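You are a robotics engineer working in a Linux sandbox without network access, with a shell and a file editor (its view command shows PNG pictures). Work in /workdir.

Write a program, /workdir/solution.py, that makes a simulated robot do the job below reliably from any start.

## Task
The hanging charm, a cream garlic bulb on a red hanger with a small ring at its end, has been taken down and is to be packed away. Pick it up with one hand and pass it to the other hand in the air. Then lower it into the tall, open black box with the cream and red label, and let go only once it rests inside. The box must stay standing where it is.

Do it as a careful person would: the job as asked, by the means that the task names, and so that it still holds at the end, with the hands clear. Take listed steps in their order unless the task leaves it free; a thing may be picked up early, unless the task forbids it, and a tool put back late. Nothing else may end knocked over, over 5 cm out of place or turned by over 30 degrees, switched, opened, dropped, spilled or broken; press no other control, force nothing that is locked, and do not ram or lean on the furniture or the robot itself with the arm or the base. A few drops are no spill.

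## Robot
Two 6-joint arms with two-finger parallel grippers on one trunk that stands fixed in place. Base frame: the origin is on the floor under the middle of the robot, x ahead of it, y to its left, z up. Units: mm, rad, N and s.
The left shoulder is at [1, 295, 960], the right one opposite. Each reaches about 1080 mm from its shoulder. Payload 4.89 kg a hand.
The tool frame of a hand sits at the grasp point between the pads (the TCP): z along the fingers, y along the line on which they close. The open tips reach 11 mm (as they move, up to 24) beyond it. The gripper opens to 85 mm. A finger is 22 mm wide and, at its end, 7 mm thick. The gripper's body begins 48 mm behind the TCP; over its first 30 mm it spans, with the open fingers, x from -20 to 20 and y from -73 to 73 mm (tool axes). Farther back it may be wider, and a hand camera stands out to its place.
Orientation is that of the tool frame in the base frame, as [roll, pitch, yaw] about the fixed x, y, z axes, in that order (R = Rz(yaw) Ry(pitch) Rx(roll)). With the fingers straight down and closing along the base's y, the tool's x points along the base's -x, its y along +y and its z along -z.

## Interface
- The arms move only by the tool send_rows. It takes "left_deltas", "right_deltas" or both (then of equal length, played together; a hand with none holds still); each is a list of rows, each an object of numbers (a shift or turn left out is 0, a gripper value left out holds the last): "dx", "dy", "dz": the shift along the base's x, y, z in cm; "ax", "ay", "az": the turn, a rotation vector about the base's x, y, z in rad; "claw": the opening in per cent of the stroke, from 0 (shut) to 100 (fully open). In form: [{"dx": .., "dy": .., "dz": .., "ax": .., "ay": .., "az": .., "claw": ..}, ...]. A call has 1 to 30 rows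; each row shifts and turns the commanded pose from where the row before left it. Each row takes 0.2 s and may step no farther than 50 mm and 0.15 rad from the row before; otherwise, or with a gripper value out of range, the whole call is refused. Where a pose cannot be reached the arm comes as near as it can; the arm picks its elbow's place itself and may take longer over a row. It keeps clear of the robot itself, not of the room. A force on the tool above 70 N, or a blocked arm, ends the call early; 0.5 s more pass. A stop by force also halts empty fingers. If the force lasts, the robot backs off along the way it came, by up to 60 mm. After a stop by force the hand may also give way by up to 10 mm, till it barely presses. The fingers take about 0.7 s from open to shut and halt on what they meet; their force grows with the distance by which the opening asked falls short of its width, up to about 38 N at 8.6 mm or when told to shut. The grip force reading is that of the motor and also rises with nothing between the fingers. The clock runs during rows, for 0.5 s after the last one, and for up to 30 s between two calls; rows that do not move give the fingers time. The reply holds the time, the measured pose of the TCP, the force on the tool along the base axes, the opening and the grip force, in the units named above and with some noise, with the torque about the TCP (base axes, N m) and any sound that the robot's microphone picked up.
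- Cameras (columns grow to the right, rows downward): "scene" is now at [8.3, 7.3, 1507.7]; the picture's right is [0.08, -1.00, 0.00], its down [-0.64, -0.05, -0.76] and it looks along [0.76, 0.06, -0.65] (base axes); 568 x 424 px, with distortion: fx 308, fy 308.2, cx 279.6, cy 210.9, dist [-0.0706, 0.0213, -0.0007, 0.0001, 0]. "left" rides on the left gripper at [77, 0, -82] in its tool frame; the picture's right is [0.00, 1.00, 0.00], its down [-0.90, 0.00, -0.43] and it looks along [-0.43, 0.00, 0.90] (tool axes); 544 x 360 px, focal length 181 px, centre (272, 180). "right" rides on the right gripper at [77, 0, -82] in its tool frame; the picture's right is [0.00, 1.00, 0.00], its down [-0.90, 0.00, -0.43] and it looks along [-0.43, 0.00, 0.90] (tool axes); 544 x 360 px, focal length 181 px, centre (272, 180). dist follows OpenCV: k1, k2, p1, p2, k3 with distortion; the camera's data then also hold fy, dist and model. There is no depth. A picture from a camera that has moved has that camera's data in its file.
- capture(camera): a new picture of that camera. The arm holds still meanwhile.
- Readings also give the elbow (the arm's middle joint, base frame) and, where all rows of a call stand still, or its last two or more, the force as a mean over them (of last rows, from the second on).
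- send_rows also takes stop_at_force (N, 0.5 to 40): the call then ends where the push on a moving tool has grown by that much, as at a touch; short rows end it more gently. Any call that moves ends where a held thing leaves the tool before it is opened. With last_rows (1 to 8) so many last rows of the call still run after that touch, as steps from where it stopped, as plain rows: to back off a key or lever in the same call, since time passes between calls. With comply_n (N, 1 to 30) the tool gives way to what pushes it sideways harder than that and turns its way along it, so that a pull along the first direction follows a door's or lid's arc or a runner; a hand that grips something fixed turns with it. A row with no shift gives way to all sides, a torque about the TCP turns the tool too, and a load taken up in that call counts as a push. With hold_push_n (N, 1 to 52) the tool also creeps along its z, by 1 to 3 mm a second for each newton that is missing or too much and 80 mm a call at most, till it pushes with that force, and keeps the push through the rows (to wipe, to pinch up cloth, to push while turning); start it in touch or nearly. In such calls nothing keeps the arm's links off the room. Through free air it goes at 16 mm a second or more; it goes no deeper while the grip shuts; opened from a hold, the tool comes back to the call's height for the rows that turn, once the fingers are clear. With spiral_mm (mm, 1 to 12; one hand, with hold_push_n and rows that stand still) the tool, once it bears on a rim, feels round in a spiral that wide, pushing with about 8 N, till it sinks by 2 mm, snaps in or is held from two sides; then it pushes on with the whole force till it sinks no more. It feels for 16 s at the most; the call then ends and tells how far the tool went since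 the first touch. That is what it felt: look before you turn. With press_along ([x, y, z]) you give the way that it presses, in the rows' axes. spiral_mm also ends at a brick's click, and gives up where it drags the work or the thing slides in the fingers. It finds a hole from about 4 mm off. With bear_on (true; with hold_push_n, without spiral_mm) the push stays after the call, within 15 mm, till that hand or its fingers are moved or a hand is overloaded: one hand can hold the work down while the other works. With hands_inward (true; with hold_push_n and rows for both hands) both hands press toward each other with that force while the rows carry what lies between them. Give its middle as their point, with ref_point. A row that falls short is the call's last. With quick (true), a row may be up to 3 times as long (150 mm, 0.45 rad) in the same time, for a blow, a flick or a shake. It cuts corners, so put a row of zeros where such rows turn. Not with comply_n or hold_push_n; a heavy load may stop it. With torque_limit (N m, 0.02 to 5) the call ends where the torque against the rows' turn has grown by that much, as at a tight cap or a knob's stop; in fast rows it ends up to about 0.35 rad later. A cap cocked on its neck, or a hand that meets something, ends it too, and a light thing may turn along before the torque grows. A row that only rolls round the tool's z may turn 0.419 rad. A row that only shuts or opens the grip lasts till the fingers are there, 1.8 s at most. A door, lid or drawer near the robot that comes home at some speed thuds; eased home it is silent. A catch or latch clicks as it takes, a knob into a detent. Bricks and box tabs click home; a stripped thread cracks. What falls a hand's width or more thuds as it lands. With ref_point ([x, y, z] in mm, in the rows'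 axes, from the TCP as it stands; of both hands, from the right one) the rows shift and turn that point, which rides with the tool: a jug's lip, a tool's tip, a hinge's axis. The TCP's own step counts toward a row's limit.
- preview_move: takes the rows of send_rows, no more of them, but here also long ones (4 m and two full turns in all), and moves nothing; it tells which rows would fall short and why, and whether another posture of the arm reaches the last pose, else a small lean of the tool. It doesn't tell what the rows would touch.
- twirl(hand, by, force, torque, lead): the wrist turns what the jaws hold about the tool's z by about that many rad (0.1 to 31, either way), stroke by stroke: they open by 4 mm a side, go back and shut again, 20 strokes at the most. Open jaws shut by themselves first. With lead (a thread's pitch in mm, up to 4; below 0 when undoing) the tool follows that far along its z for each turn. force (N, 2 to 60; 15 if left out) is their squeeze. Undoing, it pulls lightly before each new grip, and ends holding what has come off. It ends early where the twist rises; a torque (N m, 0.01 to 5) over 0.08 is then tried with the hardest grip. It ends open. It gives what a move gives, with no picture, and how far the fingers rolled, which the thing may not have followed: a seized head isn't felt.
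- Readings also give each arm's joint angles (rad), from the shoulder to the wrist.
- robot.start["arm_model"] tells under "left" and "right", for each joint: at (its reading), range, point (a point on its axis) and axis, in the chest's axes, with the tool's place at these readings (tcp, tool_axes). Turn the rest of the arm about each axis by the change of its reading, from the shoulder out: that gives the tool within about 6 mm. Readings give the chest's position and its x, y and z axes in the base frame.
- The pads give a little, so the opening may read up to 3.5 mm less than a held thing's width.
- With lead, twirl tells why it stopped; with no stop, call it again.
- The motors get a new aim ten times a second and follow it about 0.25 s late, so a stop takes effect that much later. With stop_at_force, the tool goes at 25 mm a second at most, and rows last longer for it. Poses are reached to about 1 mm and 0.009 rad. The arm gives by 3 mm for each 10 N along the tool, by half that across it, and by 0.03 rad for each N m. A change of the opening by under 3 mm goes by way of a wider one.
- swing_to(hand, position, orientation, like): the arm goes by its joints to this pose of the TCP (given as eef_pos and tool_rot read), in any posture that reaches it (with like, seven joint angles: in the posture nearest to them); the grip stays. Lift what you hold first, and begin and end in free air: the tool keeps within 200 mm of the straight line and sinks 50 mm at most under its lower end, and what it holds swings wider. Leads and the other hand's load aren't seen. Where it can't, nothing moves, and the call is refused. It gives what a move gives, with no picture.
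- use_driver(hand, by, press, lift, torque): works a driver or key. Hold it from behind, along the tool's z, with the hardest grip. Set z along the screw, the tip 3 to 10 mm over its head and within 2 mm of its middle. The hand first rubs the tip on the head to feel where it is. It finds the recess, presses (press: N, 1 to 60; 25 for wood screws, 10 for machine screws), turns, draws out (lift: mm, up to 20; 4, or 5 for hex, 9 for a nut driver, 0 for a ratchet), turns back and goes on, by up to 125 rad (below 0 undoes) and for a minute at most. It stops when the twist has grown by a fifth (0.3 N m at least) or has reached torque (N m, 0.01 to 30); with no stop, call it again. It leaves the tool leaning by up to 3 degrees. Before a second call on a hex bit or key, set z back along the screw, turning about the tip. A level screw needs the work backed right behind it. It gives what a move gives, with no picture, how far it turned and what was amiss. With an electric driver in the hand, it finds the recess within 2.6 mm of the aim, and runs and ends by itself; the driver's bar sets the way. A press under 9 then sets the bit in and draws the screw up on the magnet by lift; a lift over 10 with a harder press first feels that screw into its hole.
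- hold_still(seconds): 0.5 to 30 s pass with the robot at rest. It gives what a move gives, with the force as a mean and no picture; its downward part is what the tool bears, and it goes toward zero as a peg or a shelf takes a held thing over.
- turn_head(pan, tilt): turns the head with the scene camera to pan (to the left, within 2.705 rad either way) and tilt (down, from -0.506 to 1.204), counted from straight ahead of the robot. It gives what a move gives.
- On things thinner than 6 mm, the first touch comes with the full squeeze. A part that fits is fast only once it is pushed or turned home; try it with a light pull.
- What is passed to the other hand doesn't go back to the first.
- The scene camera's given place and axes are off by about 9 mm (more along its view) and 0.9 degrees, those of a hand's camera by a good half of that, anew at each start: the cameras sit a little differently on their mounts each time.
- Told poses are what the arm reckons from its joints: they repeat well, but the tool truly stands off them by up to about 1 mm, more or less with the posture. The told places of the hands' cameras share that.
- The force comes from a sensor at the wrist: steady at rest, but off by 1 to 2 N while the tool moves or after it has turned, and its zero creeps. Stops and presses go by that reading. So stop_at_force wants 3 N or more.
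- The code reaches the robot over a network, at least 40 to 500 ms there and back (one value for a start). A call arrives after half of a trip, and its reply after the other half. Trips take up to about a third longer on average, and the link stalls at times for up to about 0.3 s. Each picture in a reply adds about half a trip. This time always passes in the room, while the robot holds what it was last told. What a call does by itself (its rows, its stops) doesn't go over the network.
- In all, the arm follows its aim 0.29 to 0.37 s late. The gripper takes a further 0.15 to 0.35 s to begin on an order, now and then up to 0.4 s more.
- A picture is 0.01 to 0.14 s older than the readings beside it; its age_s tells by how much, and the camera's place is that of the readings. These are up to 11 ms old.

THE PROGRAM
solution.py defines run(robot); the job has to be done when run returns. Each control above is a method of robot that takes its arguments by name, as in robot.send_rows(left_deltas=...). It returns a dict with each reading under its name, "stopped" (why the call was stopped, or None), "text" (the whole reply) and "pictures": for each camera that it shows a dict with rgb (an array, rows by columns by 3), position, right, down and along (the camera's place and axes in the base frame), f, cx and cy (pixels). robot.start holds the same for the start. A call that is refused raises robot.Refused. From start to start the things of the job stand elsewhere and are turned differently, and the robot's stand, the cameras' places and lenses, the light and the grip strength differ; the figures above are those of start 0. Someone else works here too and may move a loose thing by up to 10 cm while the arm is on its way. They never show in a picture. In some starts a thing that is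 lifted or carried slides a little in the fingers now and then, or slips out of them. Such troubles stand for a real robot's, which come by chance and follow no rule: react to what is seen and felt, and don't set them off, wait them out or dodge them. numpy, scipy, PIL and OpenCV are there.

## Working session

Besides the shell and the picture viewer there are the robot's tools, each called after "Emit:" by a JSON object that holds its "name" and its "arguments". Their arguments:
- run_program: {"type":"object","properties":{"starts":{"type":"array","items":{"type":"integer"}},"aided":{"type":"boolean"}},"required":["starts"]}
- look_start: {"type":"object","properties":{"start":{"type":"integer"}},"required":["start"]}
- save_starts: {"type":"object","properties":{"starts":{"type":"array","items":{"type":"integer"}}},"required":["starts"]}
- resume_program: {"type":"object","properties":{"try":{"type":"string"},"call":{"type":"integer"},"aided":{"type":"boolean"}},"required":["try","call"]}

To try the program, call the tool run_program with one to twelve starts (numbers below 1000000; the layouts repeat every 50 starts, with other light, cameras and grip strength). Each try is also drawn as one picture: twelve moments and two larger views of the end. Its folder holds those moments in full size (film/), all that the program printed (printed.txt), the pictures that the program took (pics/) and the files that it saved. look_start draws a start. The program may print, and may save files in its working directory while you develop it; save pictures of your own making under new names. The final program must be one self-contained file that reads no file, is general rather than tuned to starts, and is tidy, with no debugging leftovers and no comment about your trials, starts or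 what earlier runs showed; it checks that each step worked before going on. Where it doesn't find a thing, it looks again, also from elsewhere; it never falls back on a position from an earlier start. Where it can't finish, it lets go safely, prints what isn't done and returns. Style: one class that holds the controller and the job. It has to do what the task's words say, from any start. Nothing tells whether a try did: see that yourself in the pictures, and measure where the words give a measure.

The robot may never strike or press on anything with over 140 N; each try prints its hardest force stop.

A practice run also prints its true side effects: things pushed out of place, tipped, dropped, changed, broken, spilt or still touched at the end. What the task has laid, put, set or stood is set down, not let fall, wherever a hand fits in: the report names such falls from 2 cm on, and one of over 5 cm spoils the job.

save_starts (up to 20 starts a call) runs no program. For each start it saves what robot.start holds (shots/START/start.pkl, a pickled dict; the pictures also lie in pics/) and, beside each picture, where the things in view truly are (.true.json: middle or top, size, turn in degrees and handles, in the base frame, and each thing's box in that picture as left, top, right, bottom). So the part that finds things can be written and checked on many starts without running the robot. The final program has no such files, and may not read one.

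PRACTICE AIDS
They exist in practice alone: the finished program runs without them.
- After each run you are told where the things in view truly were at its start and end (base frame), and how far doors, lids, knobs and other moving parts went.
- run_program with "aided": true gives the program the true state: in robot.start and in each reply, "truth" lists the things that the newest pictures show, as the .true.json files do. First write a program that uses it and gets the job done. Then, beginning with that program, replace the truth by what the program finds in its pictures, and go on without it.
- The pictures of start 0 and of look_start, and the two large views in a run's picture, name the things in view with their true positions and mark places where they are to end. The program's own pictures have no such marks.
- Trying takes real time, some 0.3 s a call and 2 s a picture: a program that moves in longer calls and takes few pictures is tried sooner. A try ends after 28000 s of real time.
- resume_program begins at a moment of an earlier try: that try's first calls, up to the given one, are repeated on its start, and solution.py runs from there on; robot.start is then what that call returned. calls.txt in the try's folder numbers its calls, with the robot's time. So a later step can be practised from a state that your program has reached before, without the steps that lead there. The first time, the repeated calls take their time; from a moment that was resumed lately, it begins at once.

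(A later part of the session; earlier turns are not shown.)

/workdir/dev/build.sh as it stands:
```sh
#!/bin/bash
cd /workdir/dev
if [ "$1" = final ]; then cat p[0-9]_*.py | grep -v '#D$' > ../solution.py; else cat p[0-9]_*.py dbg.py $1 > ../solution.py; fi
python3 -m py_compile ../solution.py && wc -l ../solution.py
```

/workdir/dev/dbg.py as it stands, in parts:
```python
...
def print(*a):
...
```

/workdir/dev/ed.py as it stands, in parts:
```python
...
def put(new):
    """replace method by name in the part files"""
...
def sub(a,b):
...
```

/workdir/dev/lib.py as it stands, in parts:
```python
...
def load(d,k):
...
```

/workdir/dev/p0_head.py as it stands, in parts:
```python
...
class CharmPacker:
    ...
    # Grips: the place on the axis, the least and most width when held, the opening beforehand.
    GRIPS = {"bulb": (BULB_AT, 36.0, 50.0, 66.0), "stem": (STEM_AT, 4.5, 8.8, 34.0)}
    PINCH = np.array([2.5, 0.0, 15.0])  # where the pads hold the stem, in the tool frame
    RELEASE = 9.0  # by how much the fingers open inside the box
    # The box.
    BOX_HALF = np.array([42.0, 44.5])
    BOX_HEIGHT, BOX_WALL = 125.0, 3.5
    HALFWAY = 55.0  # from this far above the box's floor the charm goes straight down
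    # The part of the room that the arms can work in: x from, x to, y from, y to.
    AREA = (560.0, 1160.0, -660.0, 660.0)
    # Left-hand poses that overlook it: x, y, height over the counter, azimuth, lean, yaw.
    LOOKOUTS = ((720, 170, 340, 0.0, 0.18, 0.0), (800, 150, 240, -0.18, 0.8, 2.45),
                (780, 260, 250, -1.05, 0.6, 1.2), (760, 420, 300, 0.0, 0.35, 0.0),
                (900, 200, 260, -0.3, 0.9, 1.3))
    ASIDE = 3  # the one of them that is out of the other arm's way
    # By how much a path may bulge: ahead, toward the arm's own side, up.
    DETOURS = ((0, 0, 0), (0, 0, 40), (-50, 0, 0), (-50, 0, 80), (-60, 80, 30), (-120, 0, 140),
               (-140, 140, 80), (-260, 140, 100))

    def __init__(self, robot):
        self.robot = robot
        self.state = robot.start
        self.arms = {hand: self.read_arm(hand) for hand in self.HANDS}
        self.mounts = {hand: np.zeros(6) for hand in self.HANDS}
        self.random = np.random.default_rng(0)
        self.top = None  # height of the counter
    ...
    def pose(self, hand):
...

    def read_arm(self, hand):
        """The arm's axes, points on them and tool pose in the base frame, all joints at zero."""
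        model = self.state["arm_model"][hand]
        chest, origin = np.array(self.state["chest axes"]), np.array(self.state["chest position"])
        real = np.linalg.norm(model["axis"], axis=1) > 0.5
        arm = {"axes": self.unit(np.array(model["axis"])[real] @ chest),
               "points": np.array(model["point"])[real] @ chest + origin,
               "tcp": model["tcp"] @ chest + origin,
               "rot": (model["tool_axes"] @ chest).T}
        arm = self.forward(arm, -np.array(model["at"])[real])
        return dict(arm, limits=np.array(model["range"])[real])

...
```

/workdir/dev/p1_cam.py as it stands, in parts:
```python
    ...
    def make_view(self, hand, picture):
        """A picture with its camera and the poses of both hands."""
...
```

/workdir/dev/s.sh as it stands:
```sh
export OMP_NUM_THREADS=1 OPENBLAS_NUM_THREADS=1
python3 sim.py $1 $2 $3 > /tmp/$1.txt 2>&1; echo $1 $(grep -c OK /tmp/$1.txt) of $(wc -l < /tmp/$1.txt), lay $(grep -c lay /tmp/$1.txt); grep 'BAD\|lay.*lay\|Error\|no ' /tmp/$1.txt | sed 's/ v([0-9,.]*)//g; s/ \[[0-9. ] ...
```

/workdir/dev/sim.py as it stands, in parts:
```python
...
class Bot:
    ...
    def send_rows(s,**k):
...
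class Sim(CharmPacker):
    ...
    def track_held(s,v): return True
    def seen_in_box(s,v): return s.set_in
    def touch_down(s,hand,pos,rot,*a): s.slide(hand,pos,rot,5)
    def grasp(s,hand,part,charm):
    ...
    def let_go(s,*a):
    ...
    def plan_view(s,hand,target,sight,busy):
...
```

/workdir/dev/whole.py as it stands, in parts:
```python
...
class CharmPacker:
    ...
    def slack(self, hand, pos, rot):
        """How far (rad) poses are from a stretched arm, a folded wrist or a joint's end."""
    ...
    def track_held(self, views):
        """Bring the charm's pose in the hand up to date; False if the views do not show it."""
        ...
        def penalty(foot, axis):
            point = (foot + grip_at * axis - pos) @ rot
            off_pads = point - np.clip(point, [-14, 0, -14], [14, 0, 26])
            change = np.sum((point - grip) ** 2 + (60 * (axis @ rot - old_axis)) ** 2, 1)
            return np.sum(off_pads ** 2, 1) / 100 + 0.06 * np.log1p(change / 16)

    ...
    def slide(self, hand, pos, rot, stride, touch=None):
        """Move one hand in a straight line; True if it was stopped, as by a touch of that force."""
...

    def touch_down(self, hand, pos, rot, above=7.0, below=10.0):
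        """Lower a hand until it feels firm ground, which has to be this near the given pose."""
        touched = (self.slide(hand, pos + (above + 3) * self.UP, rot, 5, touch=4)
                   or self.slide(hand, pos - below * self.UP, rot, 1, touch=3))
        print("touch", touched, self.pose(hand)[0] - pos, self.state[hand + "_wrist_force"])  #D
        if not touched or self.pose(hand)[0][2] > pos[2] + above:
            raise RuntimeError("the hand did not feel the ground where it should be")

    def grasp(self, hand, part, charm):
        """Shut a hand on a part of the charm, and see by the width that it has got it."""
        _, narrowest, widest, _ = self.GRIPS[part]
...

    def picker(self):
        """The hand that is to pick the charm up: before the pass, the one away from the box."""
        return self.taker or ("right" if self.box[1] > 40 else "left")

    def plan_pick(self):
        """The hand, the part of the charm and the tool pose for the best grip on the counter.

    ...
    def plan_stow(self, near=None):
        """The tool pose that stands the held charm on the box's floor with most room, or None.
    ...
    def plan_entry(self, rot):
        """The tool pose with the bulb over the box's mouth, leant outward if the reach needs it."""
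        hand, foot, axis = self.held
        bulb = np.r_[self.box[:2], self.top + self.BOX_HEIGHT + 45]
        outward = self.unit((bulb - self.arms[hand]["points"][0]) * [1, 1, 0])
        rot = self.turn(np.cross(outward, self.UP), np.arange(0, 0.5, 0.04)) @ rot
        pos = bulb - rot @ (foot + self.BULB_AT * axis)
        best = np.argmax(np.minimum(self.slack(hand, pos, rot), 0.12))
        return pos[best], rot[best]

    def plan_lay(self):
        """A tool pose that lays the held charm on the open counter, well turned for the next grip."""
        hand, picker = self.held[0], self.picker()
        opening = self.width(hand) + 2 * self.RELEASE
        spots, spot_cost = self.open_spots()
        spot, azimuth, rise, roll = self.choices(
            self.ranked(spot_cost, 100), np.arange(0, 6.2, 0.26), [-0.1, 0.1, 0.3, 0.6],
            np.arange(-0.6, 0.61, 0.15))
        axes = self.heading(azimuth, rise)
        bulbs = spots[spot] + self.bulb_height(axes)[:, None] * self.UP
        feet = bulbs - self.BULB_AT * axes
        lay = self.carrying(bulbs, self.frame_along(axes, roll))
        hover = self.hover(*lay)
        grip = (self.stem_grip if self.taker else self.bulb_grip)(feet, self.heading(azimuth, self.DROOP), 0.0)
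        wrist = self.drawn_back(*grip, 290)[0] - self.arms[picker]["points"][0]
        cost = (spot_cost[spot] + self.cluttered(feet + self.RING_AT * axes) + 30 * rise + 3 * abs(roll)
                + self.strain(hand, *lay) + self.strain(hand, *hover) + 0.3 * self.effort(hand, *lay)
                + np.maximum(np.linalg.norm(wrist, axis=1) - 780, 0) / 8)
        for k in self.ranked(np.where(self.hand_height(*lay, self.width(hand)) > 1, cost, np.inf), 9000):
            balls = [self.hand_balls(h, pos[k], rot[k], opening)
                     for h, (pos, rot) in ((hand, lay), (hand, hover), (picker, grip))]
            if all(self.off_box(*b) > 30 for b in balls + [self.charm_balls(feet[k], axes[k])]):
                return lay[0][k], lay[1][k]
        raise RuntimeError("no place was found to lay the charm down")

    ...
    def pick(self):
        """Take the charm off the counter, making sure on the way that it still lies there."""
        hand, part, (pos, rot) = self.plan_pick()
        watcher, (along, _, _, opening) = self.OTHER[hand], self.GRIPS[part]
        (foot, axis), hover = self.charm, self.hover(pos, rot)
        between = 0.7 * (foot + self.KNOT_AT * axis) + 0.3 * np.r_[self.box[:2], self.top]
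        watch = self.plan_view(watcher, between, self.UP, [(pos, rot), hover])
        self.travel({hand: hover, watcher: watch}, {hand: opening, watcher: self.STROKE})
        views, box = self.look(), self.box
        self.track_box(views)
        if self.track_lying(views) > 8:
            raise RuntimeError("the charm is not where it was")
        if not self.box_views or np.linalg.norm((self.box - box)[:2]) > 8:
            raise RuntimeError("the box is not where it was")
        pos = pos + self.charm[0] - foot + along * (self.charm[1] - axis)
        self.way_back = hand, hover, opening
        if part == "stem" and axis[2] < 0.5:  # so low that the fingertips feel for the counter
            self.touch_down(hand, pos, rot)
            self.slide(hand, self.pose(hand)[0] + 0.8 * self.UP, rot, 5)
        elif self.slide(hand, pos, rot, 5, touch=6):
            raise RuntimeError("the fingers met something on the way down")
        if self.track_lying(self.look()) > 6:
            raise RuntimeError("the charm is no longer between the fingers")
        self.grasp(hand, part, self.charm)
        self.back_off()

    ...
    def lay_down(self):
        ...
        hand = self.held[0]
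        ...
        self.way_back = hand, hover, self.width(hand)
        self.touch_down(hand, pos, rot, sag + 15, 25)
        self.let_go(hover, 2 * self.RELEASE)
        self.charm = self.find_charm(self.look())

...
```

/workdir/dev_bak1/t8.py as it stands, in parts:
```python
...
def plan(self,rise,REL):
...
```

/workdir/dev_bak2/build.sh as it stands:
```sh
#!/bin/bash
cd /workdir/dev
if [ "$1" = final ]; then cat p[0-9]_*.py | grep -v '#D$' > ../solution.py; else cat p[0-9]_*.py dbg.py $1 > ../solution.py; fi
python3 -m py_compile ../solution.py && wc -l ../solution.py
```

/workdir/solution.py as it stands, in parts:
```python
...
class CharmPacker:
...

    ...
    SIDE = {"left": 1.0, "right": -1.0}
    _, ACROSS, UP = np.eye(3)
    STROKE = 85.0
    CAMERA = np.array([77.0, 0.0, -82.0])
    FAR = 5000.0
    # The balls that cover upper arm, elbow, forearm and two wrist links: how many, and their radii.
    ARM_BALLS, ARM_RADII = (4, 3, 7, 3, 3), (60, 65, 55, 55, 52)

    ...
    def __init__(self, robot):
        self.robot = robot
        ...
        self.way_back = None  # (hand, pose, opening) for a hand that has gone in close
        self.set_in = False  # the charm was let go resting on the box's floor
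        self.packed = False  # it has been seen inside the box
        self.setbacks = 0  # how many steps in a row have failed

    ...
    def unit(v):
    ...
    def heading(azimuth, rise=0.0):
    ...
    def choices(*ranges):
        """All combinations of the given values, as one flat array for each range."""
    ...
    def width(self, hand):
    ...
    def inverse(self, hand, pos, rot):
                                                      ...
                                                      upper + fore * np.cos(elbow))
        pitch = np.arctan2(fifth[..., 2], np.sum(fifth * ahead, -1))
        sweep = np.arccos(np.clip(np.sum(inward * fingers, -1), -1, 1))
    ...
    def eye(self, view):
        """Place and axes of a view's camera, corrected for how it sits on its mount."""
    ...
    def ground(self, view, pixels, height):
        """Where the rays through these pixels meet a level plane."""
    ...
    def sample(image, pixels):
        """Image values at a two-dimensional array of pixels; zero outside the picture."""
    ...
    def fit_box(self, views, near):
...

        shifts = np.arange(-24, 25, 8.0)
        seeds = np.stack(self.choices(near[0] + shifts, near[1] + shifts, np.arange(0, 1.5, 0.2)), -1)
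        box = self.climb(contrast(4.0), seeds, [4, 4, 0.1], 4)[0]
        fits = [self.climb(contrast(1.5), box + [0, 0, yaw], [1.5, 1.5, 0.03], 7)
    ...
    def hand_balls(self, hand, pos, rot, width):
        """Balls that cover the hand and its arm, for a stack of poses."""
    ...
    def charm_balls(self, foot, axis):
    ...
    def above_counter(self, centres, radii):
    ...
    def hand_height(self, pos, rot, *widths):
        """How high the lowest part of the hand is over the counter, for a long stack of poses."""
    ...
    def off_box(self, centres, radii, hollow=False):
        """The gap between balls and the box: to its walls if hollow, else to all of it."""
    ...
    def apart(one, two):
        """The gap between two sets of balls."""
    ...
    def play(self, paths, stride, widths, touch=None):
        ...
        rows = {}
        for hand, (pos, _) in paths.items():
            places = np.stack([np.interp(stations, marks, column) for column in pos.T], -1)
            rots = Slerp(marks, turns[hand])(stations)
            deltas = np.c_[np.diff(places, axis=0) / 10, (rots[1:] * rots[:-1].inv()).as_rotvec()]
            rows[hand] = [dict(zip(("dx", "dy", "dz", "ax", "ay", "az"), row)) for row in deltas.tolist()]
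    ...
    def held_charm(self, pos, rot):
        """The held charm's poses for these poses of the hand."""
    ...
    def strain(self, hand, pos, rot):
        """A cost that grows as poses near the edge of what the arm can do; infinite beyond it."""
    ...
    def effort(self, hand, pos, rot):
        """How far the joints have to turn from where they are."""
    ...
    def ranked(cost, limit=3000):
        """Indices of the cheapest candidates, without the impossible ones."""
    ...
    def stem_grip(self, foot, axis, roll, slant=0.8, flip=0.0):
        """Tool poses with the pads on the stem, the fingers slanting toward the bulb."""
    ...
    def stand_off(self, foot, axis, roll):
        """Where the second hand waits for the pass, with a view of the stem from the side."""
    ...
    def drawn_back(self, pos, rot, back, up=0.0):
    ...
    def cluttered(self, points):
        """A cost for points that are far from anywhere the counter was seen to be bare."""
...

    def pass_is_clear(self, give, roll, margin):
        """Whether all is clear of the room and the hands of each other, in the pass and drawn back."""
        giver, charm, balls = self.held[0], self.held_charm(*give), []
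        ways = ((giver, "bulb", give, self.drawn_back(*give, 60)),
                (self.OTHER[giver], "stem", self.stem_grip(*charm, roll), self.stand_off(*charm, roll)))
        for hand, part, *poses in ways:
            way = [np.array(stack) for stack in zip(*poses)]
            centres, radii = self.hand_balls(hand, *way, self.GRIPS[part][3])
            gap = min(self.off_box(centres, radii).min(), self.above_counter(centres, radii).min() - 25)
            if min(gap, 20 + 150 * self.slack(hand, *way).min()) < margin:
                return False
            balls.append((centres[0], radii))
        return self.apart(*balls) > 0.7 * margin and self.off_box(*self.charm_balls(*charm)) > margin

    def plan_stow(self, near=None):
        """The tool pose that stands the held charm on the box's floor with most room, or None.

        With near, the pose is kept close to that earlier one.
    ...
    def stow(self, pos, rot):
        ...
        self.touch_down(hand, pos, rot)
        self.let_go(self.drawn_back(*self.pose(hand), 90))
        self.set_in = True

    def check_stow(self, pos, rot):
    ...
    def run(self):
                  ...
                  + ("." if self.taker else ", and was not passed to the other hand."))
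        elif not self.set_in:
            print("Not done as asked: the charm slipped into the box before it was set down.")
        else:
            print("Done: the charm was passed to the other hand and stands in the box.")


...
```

```bash
cd /workdir && for s in 261 203 260 254 250; do sed -n '/HOOK/,/== search/p' runs/014_start$s/log.txt | grep '^detour\|send_rows' | head -2 | cut -c1-220; grep -B2 -m1 HOOK runs/014_start$s/log.txt | head -1 | cut -c1-140; grep '^FIND' runs/014_start$s/log.txt | sed -n 2p | cut -c1-50; done; grep -h -A1 '^== stow\|^== pass' runs/01[12]_*/log.txt | grep -B1 detour | grep -v '^--' | paste - - | sort | uniq -c; grep -A3 HOOK runs/014_start25[57]/log.txt | cut -c1-200
```

```text
detour (2, 0)
  #32 send_rows t=78.2 L[869.9, -106.5, 1137.3] w85.1 F[2.6, -0.1, 1.0] R[912.6, -328.1, 1206.0] w0.0 F[-0.5, -0.4, 2.2] heard: crash, thud
  #31 send_rows t=71.8 L[879.8, 224.9, 1106.5] w66.6 F[0.8, 0.7, -0.4] R[878.6, 84.0, 1062.2] w6.7 F[0.2, 0.1, -0.8]
FIND [881.1  96.8 957.4] az -86 tilt 96 ERR [1.1 0
detour (1, 0)
  #31 send_rows t=80.3 L[862.6, 90.9, 1136.6] w85.1 F[-0.6, 0.8, -0.7] R[850.3, -66.5, 1204.2] w0.0 F[1.2, 2.6, 1.9] heard: thud
  #30 send_rows t=73.7 L[878.2, 238.6, 1090.7] w66.7 F[-0.2, 0.1, -0.2] R[873.1, 88.5, 1088.0] w6.9 F[-0.5, 1.0, 0.1]
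FIND [879.7  97.4 955.6] az -86 tilt 96 ERR [-0.3 
detour (3, 2)
  #28 send_rows t=79.1 L[848.7, -66.5, 1134.3] w85.2 F[-0.8, -0.1, 0.0] R[870.4, -239.8, 1206.7] w0.0 F[-3.3, -1.6, 0.2]
  #27 send_rows t=70.1 L[877.0, 183.0, 1103.5] w66.4 F[-0.1, 0.1, 0.3] R[878.1, 43.0, 1063.3] w6.8 F[1.3, 0.5, 0.1]
FIND [878.   47.3 956.3] az -86 tilt 96 ERR [-2.  
detour (1, 0)
  #28 send_rows t=76.8 L[848.2, 204.9, 1124.9] w85.1 F[-0.4, 1.8, -0.7] R[877.9, 62.1, 1192.0] w0.0 F[0.3, 4.1, 1.2] heard: thud
  #27 send_rows t=69.3 L[878.5, 276.9, 1091.0] w66.8 F[-0.3, -0.5, -0.2] R[875.1, 128.6, 1084.9] w6.8 F[-0.8, -0.2, -0.1]
FIND [880.4 146.9 955.9] az -86 tilt 96 ERR [0.4 0
detour (3, 0)
  #28 send_rows t=76.0 L[862.4, 102.6, 1133.8] w85.2 F[0.8, -0.2, -0.5] R[870.3, -63.0, 1209.4] w0.0 F[-0.5, -1.1, 0.9] heard: thud
  #27 send_rows t=68.5 L[878.8, 238.7, 1092.3] w66.8 F[1.9, -1.3, -0.4] R[874.7, 91.4, 1089.2] w6.8 F[0.9, 1.1, 0.7]
FIND [879.7  96.9 956. ] az -86 tilt 97 ERR [-0.3 
      5 == stow	detour (1, 0)
      1 == stow	detour (1, 1)
      2 == stow	detour (2, 0)
      7 == stow	detour (3, 0)
      1 == stow	detour (3, 1)
      1 == stow	detour (3, 2)
      3 == stow	detour (4, 0)
runs/014_start255/log.txt:HOOK spin-
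runs/014_start255/log.txt-  #18 send_rows t=48.0 L[850.7, 119.7, 1029.8] w43.2 F[1.9, 0.9, -1.5] R[800.2, -275.5, 1196.8] w85.1 F[1.1, -1.1, -1.2] left hand out of reach, approached as far as the arm 
runs/014_start255/log.txt-Setback: an arm fell short of its goal
runs/014_start255/log.txt-== pass_over
--
runs/014_start257/log.txt:HOOK spin++
runs/014_start257/log.txt-detour (1, 0)
runs/014_start257/log.txt-  #18 send_rows t=48.5 L[858.0, 123.9, 1073.9] w43.3 F[-2.0, -0.6, 1.8] R[817.3, -253.4, 1147.3] w85.1 F[2.8, -0.6, -1.7] left hand out of reach, approached as far as the arm
runs/014_start257/log.txt-  #19 send_rows t=49.5 L[857.5, 124.2, 1073.0] w43.3 F[-2.2, -0.2, 1.7] R[814.9, -261.0, 1151.5] w85.1 F[1.8, -0.4, -1.4] left hand out of reach, approached as far as the arm
```

```bash
cd /workdir/dev && cat > t17.py <<'EOF'
from lib import *
import whole; out=[]; whole.print=lambda *a: out.append(a)
c,V,T=load('../runs/012_start150',8); c.track_held(V)
for d in range(880,1021,20):
    r=[]
    for yaw in (0,0.4,0.8,1.2):
        c.box=np.r_[60+d*np.cos(.5),-420+d*np.sin(.5),0.5+yaw]; p=c.plan_stow(); r.append((float(out[-1][1]),float(out[-1][2]),p and round(float(c.slack('right',*c.plan_entry(p[1]))),2)))
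    print(d,r)
EOF
OMP_NUM_THREADS=1 python3 t17.py
```

```text
880 [(8.2, 0.38, 0.25), (8.3, 0.31, 0.28), (8.3, 0.53, 0.2), (7.5, 0.4, 0.22)]
900 [(8.4, 0.37, 0.2), (7.9, 0.23, 0.19), (6.1, 0.24, 0.18), (7.4, 0.23, 0.18)]
920 [(8.2, 0.22, 0.21), (6.9, 0.22, 0.23), (6.2, 0.22, 0.16), (6.5, 0.22, 0.24)]
940 [(7.2, 0.22, 0.13), (6.6, 0.23, 0.23), (5.4, 0.23, 0.17), (7.3, 0.25, 0.21)]
960 [(6.2, 0.19, 0.19), (5.9, 0.2, 0.13), (5.7, 0.2, 0.14), (6.1, 0.23, 0.13)]
980 [(4.3, 0.2, 0.28), (4.3, 0.21, 0.13), (3.2, 0.19, 0.22), (4.3, 0.21, 0.2)]
1000 [(-2.3, 0.82, None), (-2.4, 0.21, None), (-2.6, 0.24, None), (-2.6, 0.44, None)]
1020 [(-2.9, 0.63, None), (-2.3, 0.76, None), (-2.2, 0.25, None), (-2.6, 0.28, None)]
```

```bash
cd /workdir/dev && cat > e9.py <<'EOF'
from ed import *
put('''
    def picker(self):
        """The hand that is to pick the charm up; before the pass, the other must reach the box."""
        left, right = (np.linalg.norm(self.box[:2] - self.shoulder(hand)[:2]) for hand in self.HANDS)
        return self.taker or ("right" if right > max(left, self.STOW_REACH) else "left")
''')
sub('''    def read_arm(self, hand):''','''    def shoulder(self, hand):
        return self.arms[hand]["points"][0]

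    def read_arm(self, hand):''')
sub('bulb - self.arms[hand]["points"][0]','bulb - self.shoulder(hand)')
sub('self.arms[picker]["points"][0]','self.shoulder(picker)')
sub('''    # The part of the room''','''    STOW_REACH = 975.0  # up to this far from its shoulder a hand can stand the charm in the box
    # The part of the room''')
put('''
    def touch_down(self, hand, pos, rot, above=7.0, below=10.0):
        """Lower a hand to about this pose, by feel; False if it finds no firm ground there."""
        touched = (self.slide(hand, pos + (above + 3) * self.UP, rot, 5, touch=4)
                   or self.slide(hand, pos - below * self.UP, rot, 1, touch=3))
        print("touch", touched, self.pose(hand)[0] - pos, self.state[hand + "_wrist_force"])  #D
        if self.pose(hand)[0][2] > pos[2] + above:
            raise RuntimeError("the hand met something too soon on its way down")
        return touched
''')
sub('''            self.touch_down(hand, pos, rot)
            self.slide(hand, self.pose(hand)[0] + 0.8''','''            self.touch_down(hand, pos, rot, below=6.0)
            self.slide(hand, self.pose(hand)[0] + 0.8''')
sub('''        self.touch_down(hand, pos, rot)
        self.let_go(''','''        if not self.touch_down(hand, pos, rot):
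            raise RuntimeError("the floor of the box was not felt")
        self.let_go(''')
sub('''        self.touch_down(hand, pos, rot, sag + 15, 25)
''','''        if not self.touch_down(hand, pos, rot, sag + 15, 25):
            raise RuntimeError("the counter was not felt")
''')
sub("np.sum(off_pads ** 2, 1) / 100","np.sum(off_pads ** 2 / [250, 100, 250], 1)")
sub('''    DETOURS = ((0, 0, 0), (0, 0, 40), (-50, 0, 0), (-50, 0, 80), (-60, 80, 30), (-120, 0, 140),
               (-140, 140, 80), (-260, 140, 100))''','''    DETOURS = ((0, 0, 0), (0, 0, 40), (-10, 40, 70), (-50, 0, 0), (-50, 0, 80), (-60, 80, 30),
               (-120, 0, 140), (-140, 140, 80), (-260, 140, 100))''')
put('''
    def look(self):
        """New views from the cameras of both hands."""
        return [self.make_view(hand, self.robot.capture(camera=hand)["pictures"][hand])
                for hand in self.HANDS]
''')
EOF
python3 e9.py; sed -i 's/def touch_down(s,hand,pos,rot,\*a): s.slide(hand,pos,rot,5)/def touch_down(s,hand,pos,rot,*a,**k): s.slide(hand,pos,rot,5); return True/' sim.py; ./s.sh plain 0 1; ./s.sh box 4 6; ./s.sh charm 4 6; ./build.sh final; awk 'length>100{print FILENAME": "length": "$0}' p[0-9]_*.py | grep -v '#D$'
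```

```text
plain 20 of 20, lay 0
box 40 of 40, lay 1
13/4 OK  [930.  98.] az-86 box[986. -63.] gap42 cpu6 lb rs lay rs lay rs lay  -0.4 0.18,  -2.0 0.2,  -0.3 0.19,  -2.8 0.63,  1.0 0.18 [ 2.94 44.1 ]
charm 40 of 40, lay 0
1236 ../solution.py
p0_head.py: 101:         local = np.c_[signs * (self.BOX_HALF - inset), self.top + np.repeat([0, self.BOX_HEIGHT], 4)]
p0_head.py: 104:         angles = np.stack([-side * bearing, shoulder, elbow, shoulder + elbow + pitch, sweep, roll], -1)
p1_cam.py: 103:         return self.unit(np.concatenate([flat, np.ones_like(flat[..., :1])], -1) @ self.eye(view)[1].T)
p1_cam.py: 101:         return cv2.remap(image, np.clip(pixels, -9, 9999).astype(np.float32), None, cv2.INTER_LINEAR)
p1_cam.py: 104:         valid = cv2.erode((steep & (self.sample(view["free"], pixels) > 0.99)).astype(np.float32), None)
p1_cam.py: 101:                     shift = (u, v) + 0.5 * (after - before) / (2 * fit[u, v] - before - after + 1e-6)
p1_cam.py: 104:             gaps = [self.ground(a, p, self.top) - self.ground(b, q, self.top) for a, p, b, q in matches]
p2_find.py: 108:         ends = np.concatenate([foot, foot, mouth], 1), np.concatenate([foot[:, nxt], rim, mouth[:, nxt]], 1)
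p2_find.py: 108:         outer, inner = ((pixels + (step - 0.3) * normal).reshape(len(boxes), -1, 2) for step in (gap, -gap))
p2_find.py: 105:         return np.sum(weight * (self.sample(light, outer) - self.sample(light, inner)), 1), weight.sum(1)
p2_find.py: 102:         seeds = np.stack(self.choices(near[0] + shifts, near[1] + shifts, np.arange(0, 1.5, 0.2)), -1)
p2_find.py: 101:         normal = np.cos(angle) * np.cross(self.unit(middle - place), across) + np.sin(angle) * across
p2_find.py: 102:         """The points at a height over the counter where the views best agree on a small red thing."""
p2_find.py: 101:         grip_at = (self.STEM_AT, self.KNOT_AT, self.BULB_AT)[np.digitize(self.width(hand), (13, 28))]
p2_find.py: 110:         x, z, angle = self.choices(np.arange(-12, 13, 4.0), np.arange(-8, 25, 4.0), np.arange(0, 6.28, 0.075))
p3_move.py: 104:         gap = np.hypot(np.maximum(flat, 0), np.maximum(high, 0)) + np.minimum(np.maximum(flat, high), 0)
p3_move.py: 106:             rows[hand] = [dict(zip(("dx", "dy", "dz", "ax", "ay", "az"), row)) for row in deltas.tolist()]
p3_move.py: 101:         if any(np.linalg.norm(self.pose(hand)[0] - pos[-1]) > 8 for hand, (pos, _) in paths.items()):
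p3_move.py: 103:         self.state = self.robot.send_rows(**{hand + "_deltas": rows[hand] for hand in rows}, **options)
p4_plan.py: 101:         left, right = (np.linalg.norm(self.box[:2] - self.shoulder(hand)[:2]) for hand in self.HANDS)
p4_plan.py: 103:             self.ranked(spot_cost, 24), [110, 150, 190], -self.SIDE[giver] * np.arange(0.8, 2.4, 0.25),
p4_plan.py: 106:         cost = spot_cost[spot] + height / 60 + self.strain(giver, pos, rot) + self.effort(giver, pos, rot)
p4_plan.py: 103:         """Whether all is clear of the room and the hands of each other, in the pass and drawn back."""
p4_plan.py: 104:                 (self.OTHER[giver], "stem", self.stem_grip(*charm, roll), self.stand_off(*charm, roll)))
p4_plan.py: 104:             gap = min(self.off_box(centres, radii).min(), self.above_counter(centres, radii).min() - 25)
p4_plan.py: 101:         return self.apart(*balls) > 0.7 * margin and self.off_box(*self.charm_balls(*charm)) > margin
p4_plan.py: 104:             fingers = self.off_box(*self.hand_balls(hand, pos - 2 * self.UP, rot, opening), hollow=True)
p4_plan.py: 102:         """A tool pose that lays the held charm on the open counter, well turned for the next grip."""
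p4_plan.py: 111:         grip = (self.stem_grip if self.taker else self.bulb_grip)(feet, self.heading(azimuth, self.DROOP), 0.0)
p4_plan.py: 104:         cost = (spot_cost[spot] + self.cluttered(feet + self.RING_AT * axes) + 30 * rise + 3 * abs(roll)
p4_plan.py: 101:                 + self.strain(hand, *lay) + self.strain(hand, *hover) + 0.3 * self.effort(hand, *lay)
p4_plan.py: 105:         for k in self.ranked(np.where(self.hand_height(*lay, self.width(hand)) > 1, cost, np.inf), 9000):
p5_job.py: 102:         """Look from one place after another until the charm is seen, in the box or on the counter."""
p5_job.py: 109:         watch = self.plan_view(watcher, mouth, rot[:, 1], [entry, (pos, rot), self.drawn_back(pos, rot, 90)])
p5_job.py: 102:         """Look at the box and the charm again, and correct the stowing pose if it is nearly right."""
p5_job.py: 103:         if plan is None or max(np.linalg.norm(plan[0] - pos), 50 * np.linalg.norm(plan[1] - rot)) > 20:
```

```bash
cd /workdir/dev && cat > e10.py <<'EOF'
from ed import *
R=[
('''        local = np.c_[signs * (self.BOX_HALF - inset), self.top + np.repeat([0, self.BOX_HEIGHT], 4)]
''','''        heights = self.top + np.repeat([0, self.BOX_HEIGHT], 4)
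        local = np.c_[signs * (self.BOX_HALF - inset), heights]
'''),
('''        pitch = np.arctan2(fifth[..., 2]''','''        pitch = shoulder + elbow + np.arctan2(fifth[..., 2]'''),
('''elbow, shoulder + elbow + pitch, sweep''','''elbow, pitch, sweep'''),
('''        return self.unit(np.concatenate([flat, np.ones_like(flat[..., :1])], -1) @ self.eye(view)[1].T)
''','''        local = np.concatenate([flat, np.ones_like(flat[..., :1])], -1)
        return self.unit(local @ self.eye(view)[1].T)
'''),
('''        return cv2.remap(image, np.clip(pixels, -9, 9999).astype(np.float32), None, cv2.INTER_LINEAR)
''','''        pixels = np.clip(pixels, -9, 9999).astype(np.float32)
        return cv2.remap(image, pixels, None, cv2.INTER_LINEAR)
'''),
('''cv2.erode((steep & (self.sample(view["free"], pixels) > 0.99)).astype(np.float32), None)''','''cv2.erode(np.float32(steep & (self.sample(view["free"], pixels) > 0.99)), None)'''),
('''                    shift = (u, v) + 0.5 * (after - before) / (2 * fit[u, v] - before - after + 1e-6)
''','''                    sharpness = 2 * fit[u, v] - before - after + 1e-6
                    shift = (u, v) + 0.5 * (after - before) / sharpness
'''),
('''            gaps = [self.ground(a, p, self.top) - self.ground(b, q, self.top) for a, p, b, q in matches]
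            gaps = np.concatenate(gaps)[:, :2]
''','''            gaps = np.concatenate([self.ground(a, p, self.top) - self.ground(b, q, self.top)
                                   for a, p, b, q in matches])[:, :2]
'''),
('''        ends = np.concatenate([foot, foot, mouth], 1), np.concatenate([foot[:, nxt], rim, mouth[:, nxt]], 1)
''','''        ends = np.hstack([foot, foot, mouth]), np.hstack([foot[:, nxt], rim, mouth[:, nxt]])
'''),
('''.reshape(len(boxes), -1, 2) for step in (gap, -gap))''','''.reshape(len(boxes), -1, 2)
                        for step in (gap, -gap))'''),
('''        return np.sum(weight * (self.sample(light, outer) - self.sample(light, inner)), 1), weight.sum(1)
''','''        contrast = self.sample(light, outer) - self.sample(light, inner)
        return np.sum(weight * contrast, 1), weight.sum(1)
'''),
('''        shifts = np.arange(-24, 25, 8.0)
        seeds = np.stack(self.choices(near[0] + shifts, near[1] + shifts, np.arange(0, 1.5, 0.2)), -1)
''','''        shifts, yaws = np.arange(-24, 25, 8.0), np.arange(0, 1.5, 0.2)
        seeds = np.stack(self.choices(near[0] + shifts, near[1] + shifts, yaws), -1)
'''),
('''        normal = np.cos(angle) * np.cross(self.unit(middle - place), across) + np.sin(angle) * across
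''','''        to_neck = np.cross(self.unit(middle - place), across)
        normal = np.cos(angle) * to_neck + np.sin(angle) * across
'''),
('''The points at a height over the counter where the views best agree on a small red thing.''','''The points at a height over the counter where the views agree on a small red thing.'''),
('''        grip_at = (self.STEM_AT, self.KNOT_AT, self.BULB_AT)[np.digitize(self.width(hand), (13, 28))]
''','''        thickness = np.digitize(self.width(hand), (13, 28))
        grip_at = (self.STEM_AT, self.KNOT_AT, self.BULB_AT)[thickness]
'''),
('''np.arange(-8, 25, 4.0), np.arange(0, 6.28, 0.075))''','''np.arange(-8, 25, 4.0),
                                   np.arange(0, 2 * np.pi, 0.075))'''),
('''        gap = np.hypot(np.maximum(flat, 0), np.maximum(high, 0)) + np.minimum(np.maximum(flat, high), 0)
''','''        gap = np.where((flat > 0) & (high > 0), np.hypot(flat, high), np.maximum(flat, high))
'''),
('''            rows[hand] = [dict(zip(("dx", "dy", "dz", "ax", "ay", "az"), row)) for row in deltas.tolist()]
            rows[hand] += [{}, {}]
''','''            rows[hand] = [dict(zip(("dx", "dy", "dz", "ax", "ay", "az"), row))
                          for row in deltas.tolist()] + [{}, {}]
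'''),
('''        if any(np.linalg.norm(self.pose(hand)[0] - pos[-1]) > 8 for hand, (pos, _) in paths.items()):
            raise RuntimeError("an arm fell short of its goal")
''','''        for hand, (pos, _) in paths.items():
            if np.linalg.norm(self.pose(hand)[0] - pos[-1]) > 8:
                raise RuntimeError(f"the {hand} arm fell short of its goal")
'''),
('''        self.state = self.robot.send_rows(**{hand + "_deltas": rows[hand] for hand in rows}, **options)
''','''        deltas = {hand + "_deltas": part for hand, part in rows.items()}
        self.state = self.robot.send_rows(**deltas, **options)
'''),
('''self.box[:2] - self.shoulder(hand)[:2]) for hand in self.HANDS)''','''(self.box - self.shoulder(hand))[:2]) for hand in self.HANDS)'''),
('''[110, 150, 190], -self.SIDE[giver] * np.arange(0.8, 2.4, 0.25),
            np.arange(0, 0.8, 0.25), np.arange(-1.2, 1.21, 0.3))''','''[110, 150, 190],
            -self.SIDE[giver] * np.arange(0.8, 2.4, 0.25), np.arange(0, 0.8, 0.25),
            np.arange(-1.2, 1.21, 0.3))'''),
('''        cost = spot_cost[spot] + height / 60 + self.strain(giver, pos, rot) + self.effort(giver, pos, rot)
''','''        cost = (spot_cost[spot] + height / 60
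                + self.strain(giver, pos, rot) + self.effort(giver, pos, rot))
'''),
('''            fingers = self.off_box(*self.hand_balls(hand, pos - 2 * self.UP, rot, opening), hollow=True)
            charm = self.off_box(*self.charm_balls(*self.held_charm(pos, rot)), hollow=True)
''','''            fingers, charm = (self.off_box(*balls, hollow=True) for balls in (
                self.hand_balls(hand, pos - 2 * self.UP, rot, opening),
                self.charm_balls(*self.held_charm(pos, rot))))
'''),
('''A tool pose that lays the held charm on the open counter, well turned for the next grip.''','''A tool pose that lays the held charm on the open counter, turned for the next grip.'''),
('''        grip = (self.stem_grip if self.taker else self.bulb_grip)(feet, self.heading(azimuth, self.DROOP), 0.0)
''','''        next_grip = self.stem_grip if self.taker else self.bulb_grip
        grip = next_grip(feet, self.heading(azimuth, self.DROOP), 0.0)
'''),
('''        cost = (spot_cost[spot] + self.cluttered(feet + self.RING_AT * axes) + 30 * rise + 3 * abs(roll)
                + self.strain(hand, *lay) + self.strain(hand, *hover) + 0.3 * self.effort(hand, *lay)
''','''        cost = (spot_cost[spot] + self.cluttered(feet + self.RING_AT * axes)
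                + 30 * rise + 3 * abs(roll) + 0.3 * self.effort(hand, *lay)
                + self.strain(hand, *lay) + self.strain(hand, *hover)
'''),
('''        for k in self.ranked(np.where(self.hand_height(*lay, self.width(hand)) > 1, cost, np.inf), 9000):
''','''        cost[self.hand_height(*lay, self.width(hand)) < 1] = np.inf
        for k in self.ranked(cost, 9000):
'''),
('''Look from one place after another until the charm is seen, in the box or on the counter.''','''Look from one place after another until the charm is seen, in the box or outside it.'''),
('''        watch = self.plan_view(watcher, mouth, rot[:, 1], [entry, (pos, rot), self.drawn_back(pos, rot, 90)])
''','''        busy = [entry, (pos, rot), self.drawn_back(pos, rot, 90)]
        watch = self.plan_view(watcher, mouth, rot[:, 1], busy)
'''),
('''Look at the box and the charm again, and correct the stowing pose if it is nearly right.''','''Look at the box and the charm again, and correct a stowing pose that is nearly right.'''),
('''        if plan is None or max(np.linalg.norm(plan[0] - pos), 50 * np.linalg.norm(plan[1] - rot)) > 20:
''','''        if not plan or np.linalg.norm(plan[0] - pos) > 20 or np.linalg.norm(plan[1] - rot) > 0.4:
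'''),
('''        self.set_in = False  # the charm was let go resting on the box's floor
        self.packed = False  # it has been seen inside the box''','''        self.set_in = None  # the box's pose when the charm was let go, resting on its floor
        self.packed = False  # the charm has been seen inside the standing box'''),
('''        self.let_go(self.drawn_back(*self.pose(hand), 90))
        self.set_in = True
''','''        self.set_in = self.box
        self.let_go(self.drawn_back(*self.pose(hand), 90))
'''),
('''            self.set_in = False
''','''            self.set_in = None
'''),
('''        elif not self.set_in:
''','''        elif self.set_in is None:
'''),
('''        else:
            print("Done''','''        elif np.linalg.norm((self.box - self.set_in)[:2]) > 15:
            print("Not done as asked: the charm is in the box, but the box has left its place.")
        else:
            print("Done'''),
('''    _, ACROSS, UP = np.eye(3)
    STROKE = 85.0
    CAMERA = np.array([77.0, 0.0, -82.0])
    FAR = 5000.0
''','''    ACROSS, UP = np.eye(3)[1:]  # the y and z axes of any frame
    STROKE = 85.0
    CAMERA = np.array([77.0, 0.0, -82.0])  # a hand's camera, in its tool frame
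    FAR = 5000.0  # farther than anything in the room
'''),
]
for a,b in R: sub(a,b)
put('''
    def pass_is_clear(self, give, roll, margin):
        """Whether a pass is in reach and clear of the room, with the hands clear of each other."""
        giver, charm, balls = self.held[0], self.held_charm(*give), []
        taker = self.OTHER[giver]
        ways = ((giver, "bulb", give, self.drawn_back(*give, 60)),
                (taker, "stem", self.stem_grip(*charm, roll), self.stand_off(*charm, roll)))
        for hand, part, *poses in ways:
            way = [np.array(stack) for stack in zip(*poses)]
            centres, radii = self.hand_balls(hand, *way, self.GRIPS[part][3])
            gaps = (self.off_box(centres, radii), self.above_counter(centres, radii) - 25,
                    20 + 150 * self.slack(hand, *way))
            if np.min(gaps) < margin:
                return False
            balls.append((centres[0], radii))
        return min(self.apart(*balls) / 0.7, self.off_box(*self.charm_balls(*charm))) > margin
''')
EOF
python3 e10.py; sed -i 's/return s.set_in$/return s.set_in is not None/' sim.py; ./s.sh plain 0 1; ./build.sh final; awk 'length>100' ../solution.py
python3 - <<'EOF'
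import re
s=open('/workdir/solution.py').read()
print('unused:',[n for n in re.findall(r'def (\w+)',s)+re.findall(r'\b[A-Z][A-Z_]{2,}\b',s) if len(re.findall(r'\b'+n+r'\b',s))<2])
print([l for l in s.split('\n') if 'print(' in l or 'dbg' in l or 'open(' in l])
EOF
sed -n '/== pass_over/,/== stow/p' ../runs/014_start261/log.txt | grep 'HELD\|RAISE\|send' | head -8 | cut -c1-200; ./build.sh
```

```text
plain 20 of 20, lay 0
1258 ../solution.py
unused: ['__init__', 'KNOT_TO', 'INTER_LINEAR', 'TM_CCORR_NORMED']
['                print(f"Setback: {trouble}")', '                print(f"Setback: {trouble}")', '            print("Not done: the charm is not in the box"', '            print("Not done as asked: the charm slipped into the box before it was set down.")', '            print("Not done as asked: the charm is in the box, but the box has left its place.")', '            print("Done: the charm was passed to the other hand and stands in the box.")']
  #18 send_rows t=50.1 L[876.6, 187.5, 1053.8] w42.9 F[0.9, 0.7, -0.2] R[863.1, 29.3, 1112.7] w33.9 F[0.1, -0.8, -2.2]
  #19 send_rows t=52.8 L[878.0, 187.6, 1057.8] w42.9 F[0.2, 0.6, 0.5] R[864.2, 62.1, 1116.8] w33.9 F[0.2, -0.9, -2.1]
HELD True [ 882.6  127.3 1048.3] az -85 tilt 90 ERR [0.6 0.3 1.3] -1.9 [0.79 0.84 0.28 0.53 1.   0.86] in hand [-0.97  0.6  11.4 ] [ 0.77 -0.07  0.64]
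RAISE pass_over the charm has shifted in the hand
  #22 send_rows t=55.9 L[878.0, 187.6, 1057.8] w42.9 F[0.4, 0.7, -0.3] R[865.5, 62.7, 1118.0] w33.9 F[0.0, -0.8, -2.4]
  #23 send_rows t=58.4 L[880.2, 185.8, 1061.0] w42.9 F[0.8, 1.2, -0.4] R[865.6, 62.2, 1118.0] w33.9 F[0.0, -0.9, -2.0]
HELD True [ 881.6  125.3 1051.6] az -89 tilt 90 ERR [1.6 0.3 1.6] -1.3 [0.8  0.82 0.52 0.44 1.   0.83] in hand [-1.19 -0.52 11.57] [ 0.77 -0.06  0.63]
  #26 send_rows t=64.7 L[880.2, 185.8, 1061.1] w42.9 F[0.1, 0.6, -1.1] R[878.6, 84.0, 1062.3] w33.9 F[0.9, 0.0, -0.5]
1328 ../solution.py
```

Emit:
{"name": "run_program", "arguments": {"starts": [400,403,404,407,408,409,413,414,417,418,90005,123411]}}

```text
start 400: the program ran to its end; ended at 106 s after 41 calls; force stops 0; side effects: none; picture: runs/015_start400/film.png
truly, at the start (base frame, mm): garlic charm middle [880.0, 96.0, 955.0], turned -167.0 degrees; recipe box middle [858.0, -59.0, 1002.0], turned 17.0 degrees
truly, at the end (base frame, mm): garlic charm middle [866.0, -62.0, 1014.0], turned 151.0 degrees; recipe box middle [858.0, -59.0, 1002.0], turned 17.0 degrees
truly, parts that move: utensil drawer slides from 0 (shut) to 360 (open) mm: 0 at the start, 0 to 0 on the way, 0 at the end; kitchen scale tare button slides from 0 (shut) to 2 (open) mm: -0 at the start, -0 to -0 on the way, -0 at the end
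Done: the charm was passed to the other hand and stands in the box.
survey pick pass_over stow search

start 403: the program ran to its end; ended at 105 s after 41 calls; force stops 0; side effects: none; picture: runs/015_start403/film.png
truly, at the start (base frame, mm): garlic charm middle [880.0, 96.0, 955.0], turned -167.0 degrees; recipe box middle [833.0, -68.0, 1002.0], turned -151.0 degrees
truly, at the end (base frame, mm): garlic charm middle [841.0, -65.0, 1014.0], turned 139.0 degrees; recipe box middle [833.0, -68.0, 1002.0], turned -151.0 degrees
truly, parts that move: utensil drawer slides from 0 (shut) to 360 (open) mm: 0 at the start, 0 to 0 on the way, 0 at the end; kitchen scale tare button slides from 0 (shut) to 2 (open) mm: -0 at the start, -0 to -0 on the way, -0 at the end
Done: the charm was passed to the other hand and stands in the box.
survey pick pass_over stow search

start 404: the program ran to its end; ended at 125 s after 42 calls; force stops 0; side effects: none; picture: runs/015_start404/film.png
truly, at the start (base frame, mm): garlic charm middle [880.0, 146.0, 955.0], turned -167.0 degrees; recipe box middle [879.0, 2.0, 1002.0], turned 64.0 degrees
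truly, at the end (base frame, mm): garlic charm middle [888.0, 4.0, 1014.0], turned -157.0 degrees; recipe box middle [879.0, 2.0, 1002.0], turned 64.0 degrees
truly, parts that move: utensil drawer slides from 0 (shut) to 360 (open) mm: 0 at the start, 0 to 0 on the way, 0 at the end; kitchen scale tare button slides from 0 (shut) to 2 (open) mm: -0 at the start, -0 to -0 on the way, -0 at the end
Done: the charm was passed to the other hand and stands in the box.
survey pick pass_over stow search

start 407: the program ran to its end; ended at 104 s after 41 calls; force stops 0; side effects: none; picture: runs/015_start407/film.png
truly, at the start (base frame, mm): garlic charm middle [880.0, 46.0, 955.0], turned -167.0 degrees; recipe box middle [805.0, -362.0, 1002.0], turned -113.0 degrees
truly, at the end (base frame, mm): garlic charm middle [809.0, -365.0, 1014.0], turned 146.0 degrees; recipe box middle [805.0, -362.0, 1002.0], turned -113.0 degrees
truly, parts that move: kitchen scale tare button slides from 0 (shut) to 2 (open) mm: -0 at the start, -0 to -0 on the way, -0 at the end; utensil drawer slides from 0 (shut) to 360 (open) mm: 0 at the start, 0 to 0 on the way, 0 at the end; cutlery drawer slides from 0 (shut) to 360 (open) mm: 0 at the start, 0 to 0 on the way, 0 at the end
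Done: the charm was passed to the other hand and stands in the box.
survey pick pass_over stow search

start 408: the program ran to its end; ended at 108 s after 44 calls; force stops 0; side effects: none; picture: runs/015_start408/film.png
truly, at the start (base frame, mm): garlic charm middle [930.0, 146.0, 955.0], turned -167.0 degrees; recipe box middle [840.0, -82.0, 1002.0], turned 165.0 degrees
truly, at the end (base frame, mm): garlic charm middle [842.0, -91.0, 1014.0], turned 122.0 degrees; recipe box middle [840.0, -82.0, 1002.0], turned 165.0 degrees
truly, parts that move: utensil drawer slides from 0 (shut) to 360 (open) mm: 0 at the start, 0 to 0 on the way, 0 at the end; kitchen scale tare button slides from 0 (shut) to 2 (open) mm: -0 at the start, -0 to -0 on the way, -0 at the end
Done: the charm was passed to the other hand and stands in the box.
survey pick pass_over stow search

start 409: the program ran to its end; ended at 101 s after 41 calls; force stops 0; side effects: none; picture: runs/015_start409/film.png
truly, at the start (base frame, mm): garlic charm middle [880.0, 146.0, 955.0], turned -167.0 degrees; recipe box middle [783.0, -89.0, 1002.0], turned -78.0 degrees
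truly, at the end (base frame, mm): garlic charm middle [790.0, -86.0, 1014.0], turned 178.0 degrees; recipe box middle [783.0, -89.0, 1002.0], turned -78.0 degrees
truly, parts that move: utensil drawer slides from 0 (shut) to 360 (open) mm: 0 at the start, 0 to 0 on the way, 0 at the end; kitchen scale tare button slides from 0 (shut) to 2 (open) mm: -0 at the start, -0 to -0 on the way, -0 at the end
Done: the charm was passed to the other hand and stands in the box.
survey pick pass_over stow search

start 413: the program ran to its end; ended at 114 s after 43 calls; force stops 0; side effects: none; picture: runs/015_start413/film.png
truly, at the start (base frame, mm): garlic charm middle [930.0, 96.0, 955.0], turned -167.0 degrees; recipe box middle [918.0, -82.0, 1002.0], turned 79.0 degrees
truly, at the end (base frame, mm): garlic charm middle [931.0, -77.0, 1014.0], turned -160.0 degrees; recipe box middle [918.0, -82.0, 1002.0], turned 79.0 degrees
truly, parts that move: kitchen scale tare button slides from 0 (shut) to 2 (open) mm: -0 at the start, -0 to -0 on the way, -0 at the end; utensil drawer slides from 0 (shut) to 360 (open) mm: 0 at the start, 0 to 0 on the way, 0 at the end
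Done: the charm was passed to the other hand and stands in the box.
survey pick pass_over stow search

start 414: the program ran to its end; ended at 115 s after 44 calls; force stops 0; side effects: none; picture: runs/015_start414/film.png
truly, at the start (base frame, mm): garlic charm middle [930.0, 46.0, 955.0], turned -167.0 degrees; recipe box middle [855.0, -293.0, 1002.0], turned -59.0 degrees
truly, at the end (base frame, mm): garlic charm middle [872.0, -291.0, 1014.0], turned -177.0 degrees; recipe box middle [855.0, -293.0, 1002.0], turned -59.0 degrees
truly, parts that move: kitchen scale tare button slides from 0 (shut) to 2 (open) mm: -0 at the start, -0 to -0 on the way, -0 at the end; utensil drawer slides from 0 (shut) to 360 (open) mm: 0 at the start, 0 to 0 on the way, 0 at the end; cutlery drawer slides from 0 (shut) to 360 (open) mm: 0 at the start, 0 to 0 on the way, 0 at the end
Done: the charm was passed to the other hand and stands in the box.
survey pick pass_over stow search

start 417: the program ran to its end; ended at 107 s after 41 calls; force stops 0; side effects: none; picture: runs/015_start417/film.png
truly, at the start (base frame, mm): garlic charm middle [930.0, 46.0, 955.0], turned -167.0 degrees; recipe box middle [865.0, -106.0, 1002.0], turned -19.0 degrees
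truly, at the end (base frame, mm): garlic charm middle [875.0, -110.0, 1014.0], turned 101.0 degrees; recipe box middle [865.0, -106.0, 1002.0], turned -19.0 degrees
truly, parts that move: kitchen scale tare button slides from 0 (shut) to 2 (open) mm: -0 at the start, -0 to -0 on the way, -0 at the end; utensil drawer slides from 0 (shut) to 360 (open) mm: 0 at the start, 0 to 0 on the way, 0 at the end
Done: the charm was passed to the other hand and stands in the box.
survey pick pass_over stow search

start 418: the program ran to its end; ended at 104 s after 41 calls; force stops 0; side effects: none; picture: runs/015_start418/film.png
truly, at the start (base frame, mm): garlic charm middle [880.0, 96.0, 955.0], turned -167.0 degrees; recipe box middle [788.0, -221.0, 1002.0], turned 22.0 degrees
truly, at the end (base frame, mm): garlic charm middle [783.0, -227.0, 1013.0], turned 105.0 degrees; recipe box middle [788.0, -221.0, 1002.0], turned 22.0 degrees
truly, parts that move: utensil drawer slides from 0 (shut) to 360 (open) mm: 0 at the start, 0 to 0 on the way, 0 at the end; kitchen scale tare button slides from 0 (shut) to 2 (open) mm: -0 at the start, -0 to -0 on the way, -0 at the end
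Done: the charm was passed to the other hand and stands in the box.
survey pick pass_over stow search

start 90005: the program ran to its end; ended at 100 s after 41 calls; force stops 0; side effects: none; picture: runs/015_start90005/film.png
truly, at the start (base frame, mm): garlic charm middle [880.0, 46.0, 955.0], turned -167.0 degrees; recipe box middle [907.0, -120.0, 1002.0], turned -2.0 degrees
truly, at the end (base frame, mm): garlic charm middle [918.0, -120.0, 1014.0], turned 116.0 degrees; recipe box middle [907.0, -120.0, 1002.0], turned -2.0 degrees
truly, parts that move: kitchen scale tare button slides from 0 (shut) to 2 (open) mm: -0 at the start, -0 to -0 on the way, -0 at the end; utensil drawer slides from 0 (shut) to 360 (open) mm: 0 at the start, 0 to 0 on the way, 0 at the end
Done: the charm was passed to the other hand and stands in the box.
survey pick pass_over stow search

start 123411: the program ran to its end; ended at 116 s after 42 calls; force stops 0; side effects: none; picture: runs/015_start123411/film.png
truly, at the start (base frame, mm): garlic charm middle [880.0, 96.0, 955.0], turned -167.0 degrees; recipe box middle [903.0, -312.0, 1002.0], turned -76.0 degrees
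truly, at the end (base frame, mm): garlic charm middle [911.0, -321.0, 1013.0], turned -172.0 degrees; recipe box middle [903.0, -312.0, 1002.0], turned -76.0 degrees
truly, parts that move: utensil drawer slides from 0 (shut) to 360 (open) mm: 0 at the start, 0 to 0 on the way, 0 at the end; kitchen scale tare button slides from 0 (shut) to 2 (open) mm: -0 at the start, -0 to -0 on the way, -0 at the end; cutlery drawer slides from 0 (shut) to 360 (open) mm: 0 at the start, 0 to 0 on the way, 0 at the end
Done: the charm was passed to the other hand and stands in the box.
survey pick pass_over stow search
```

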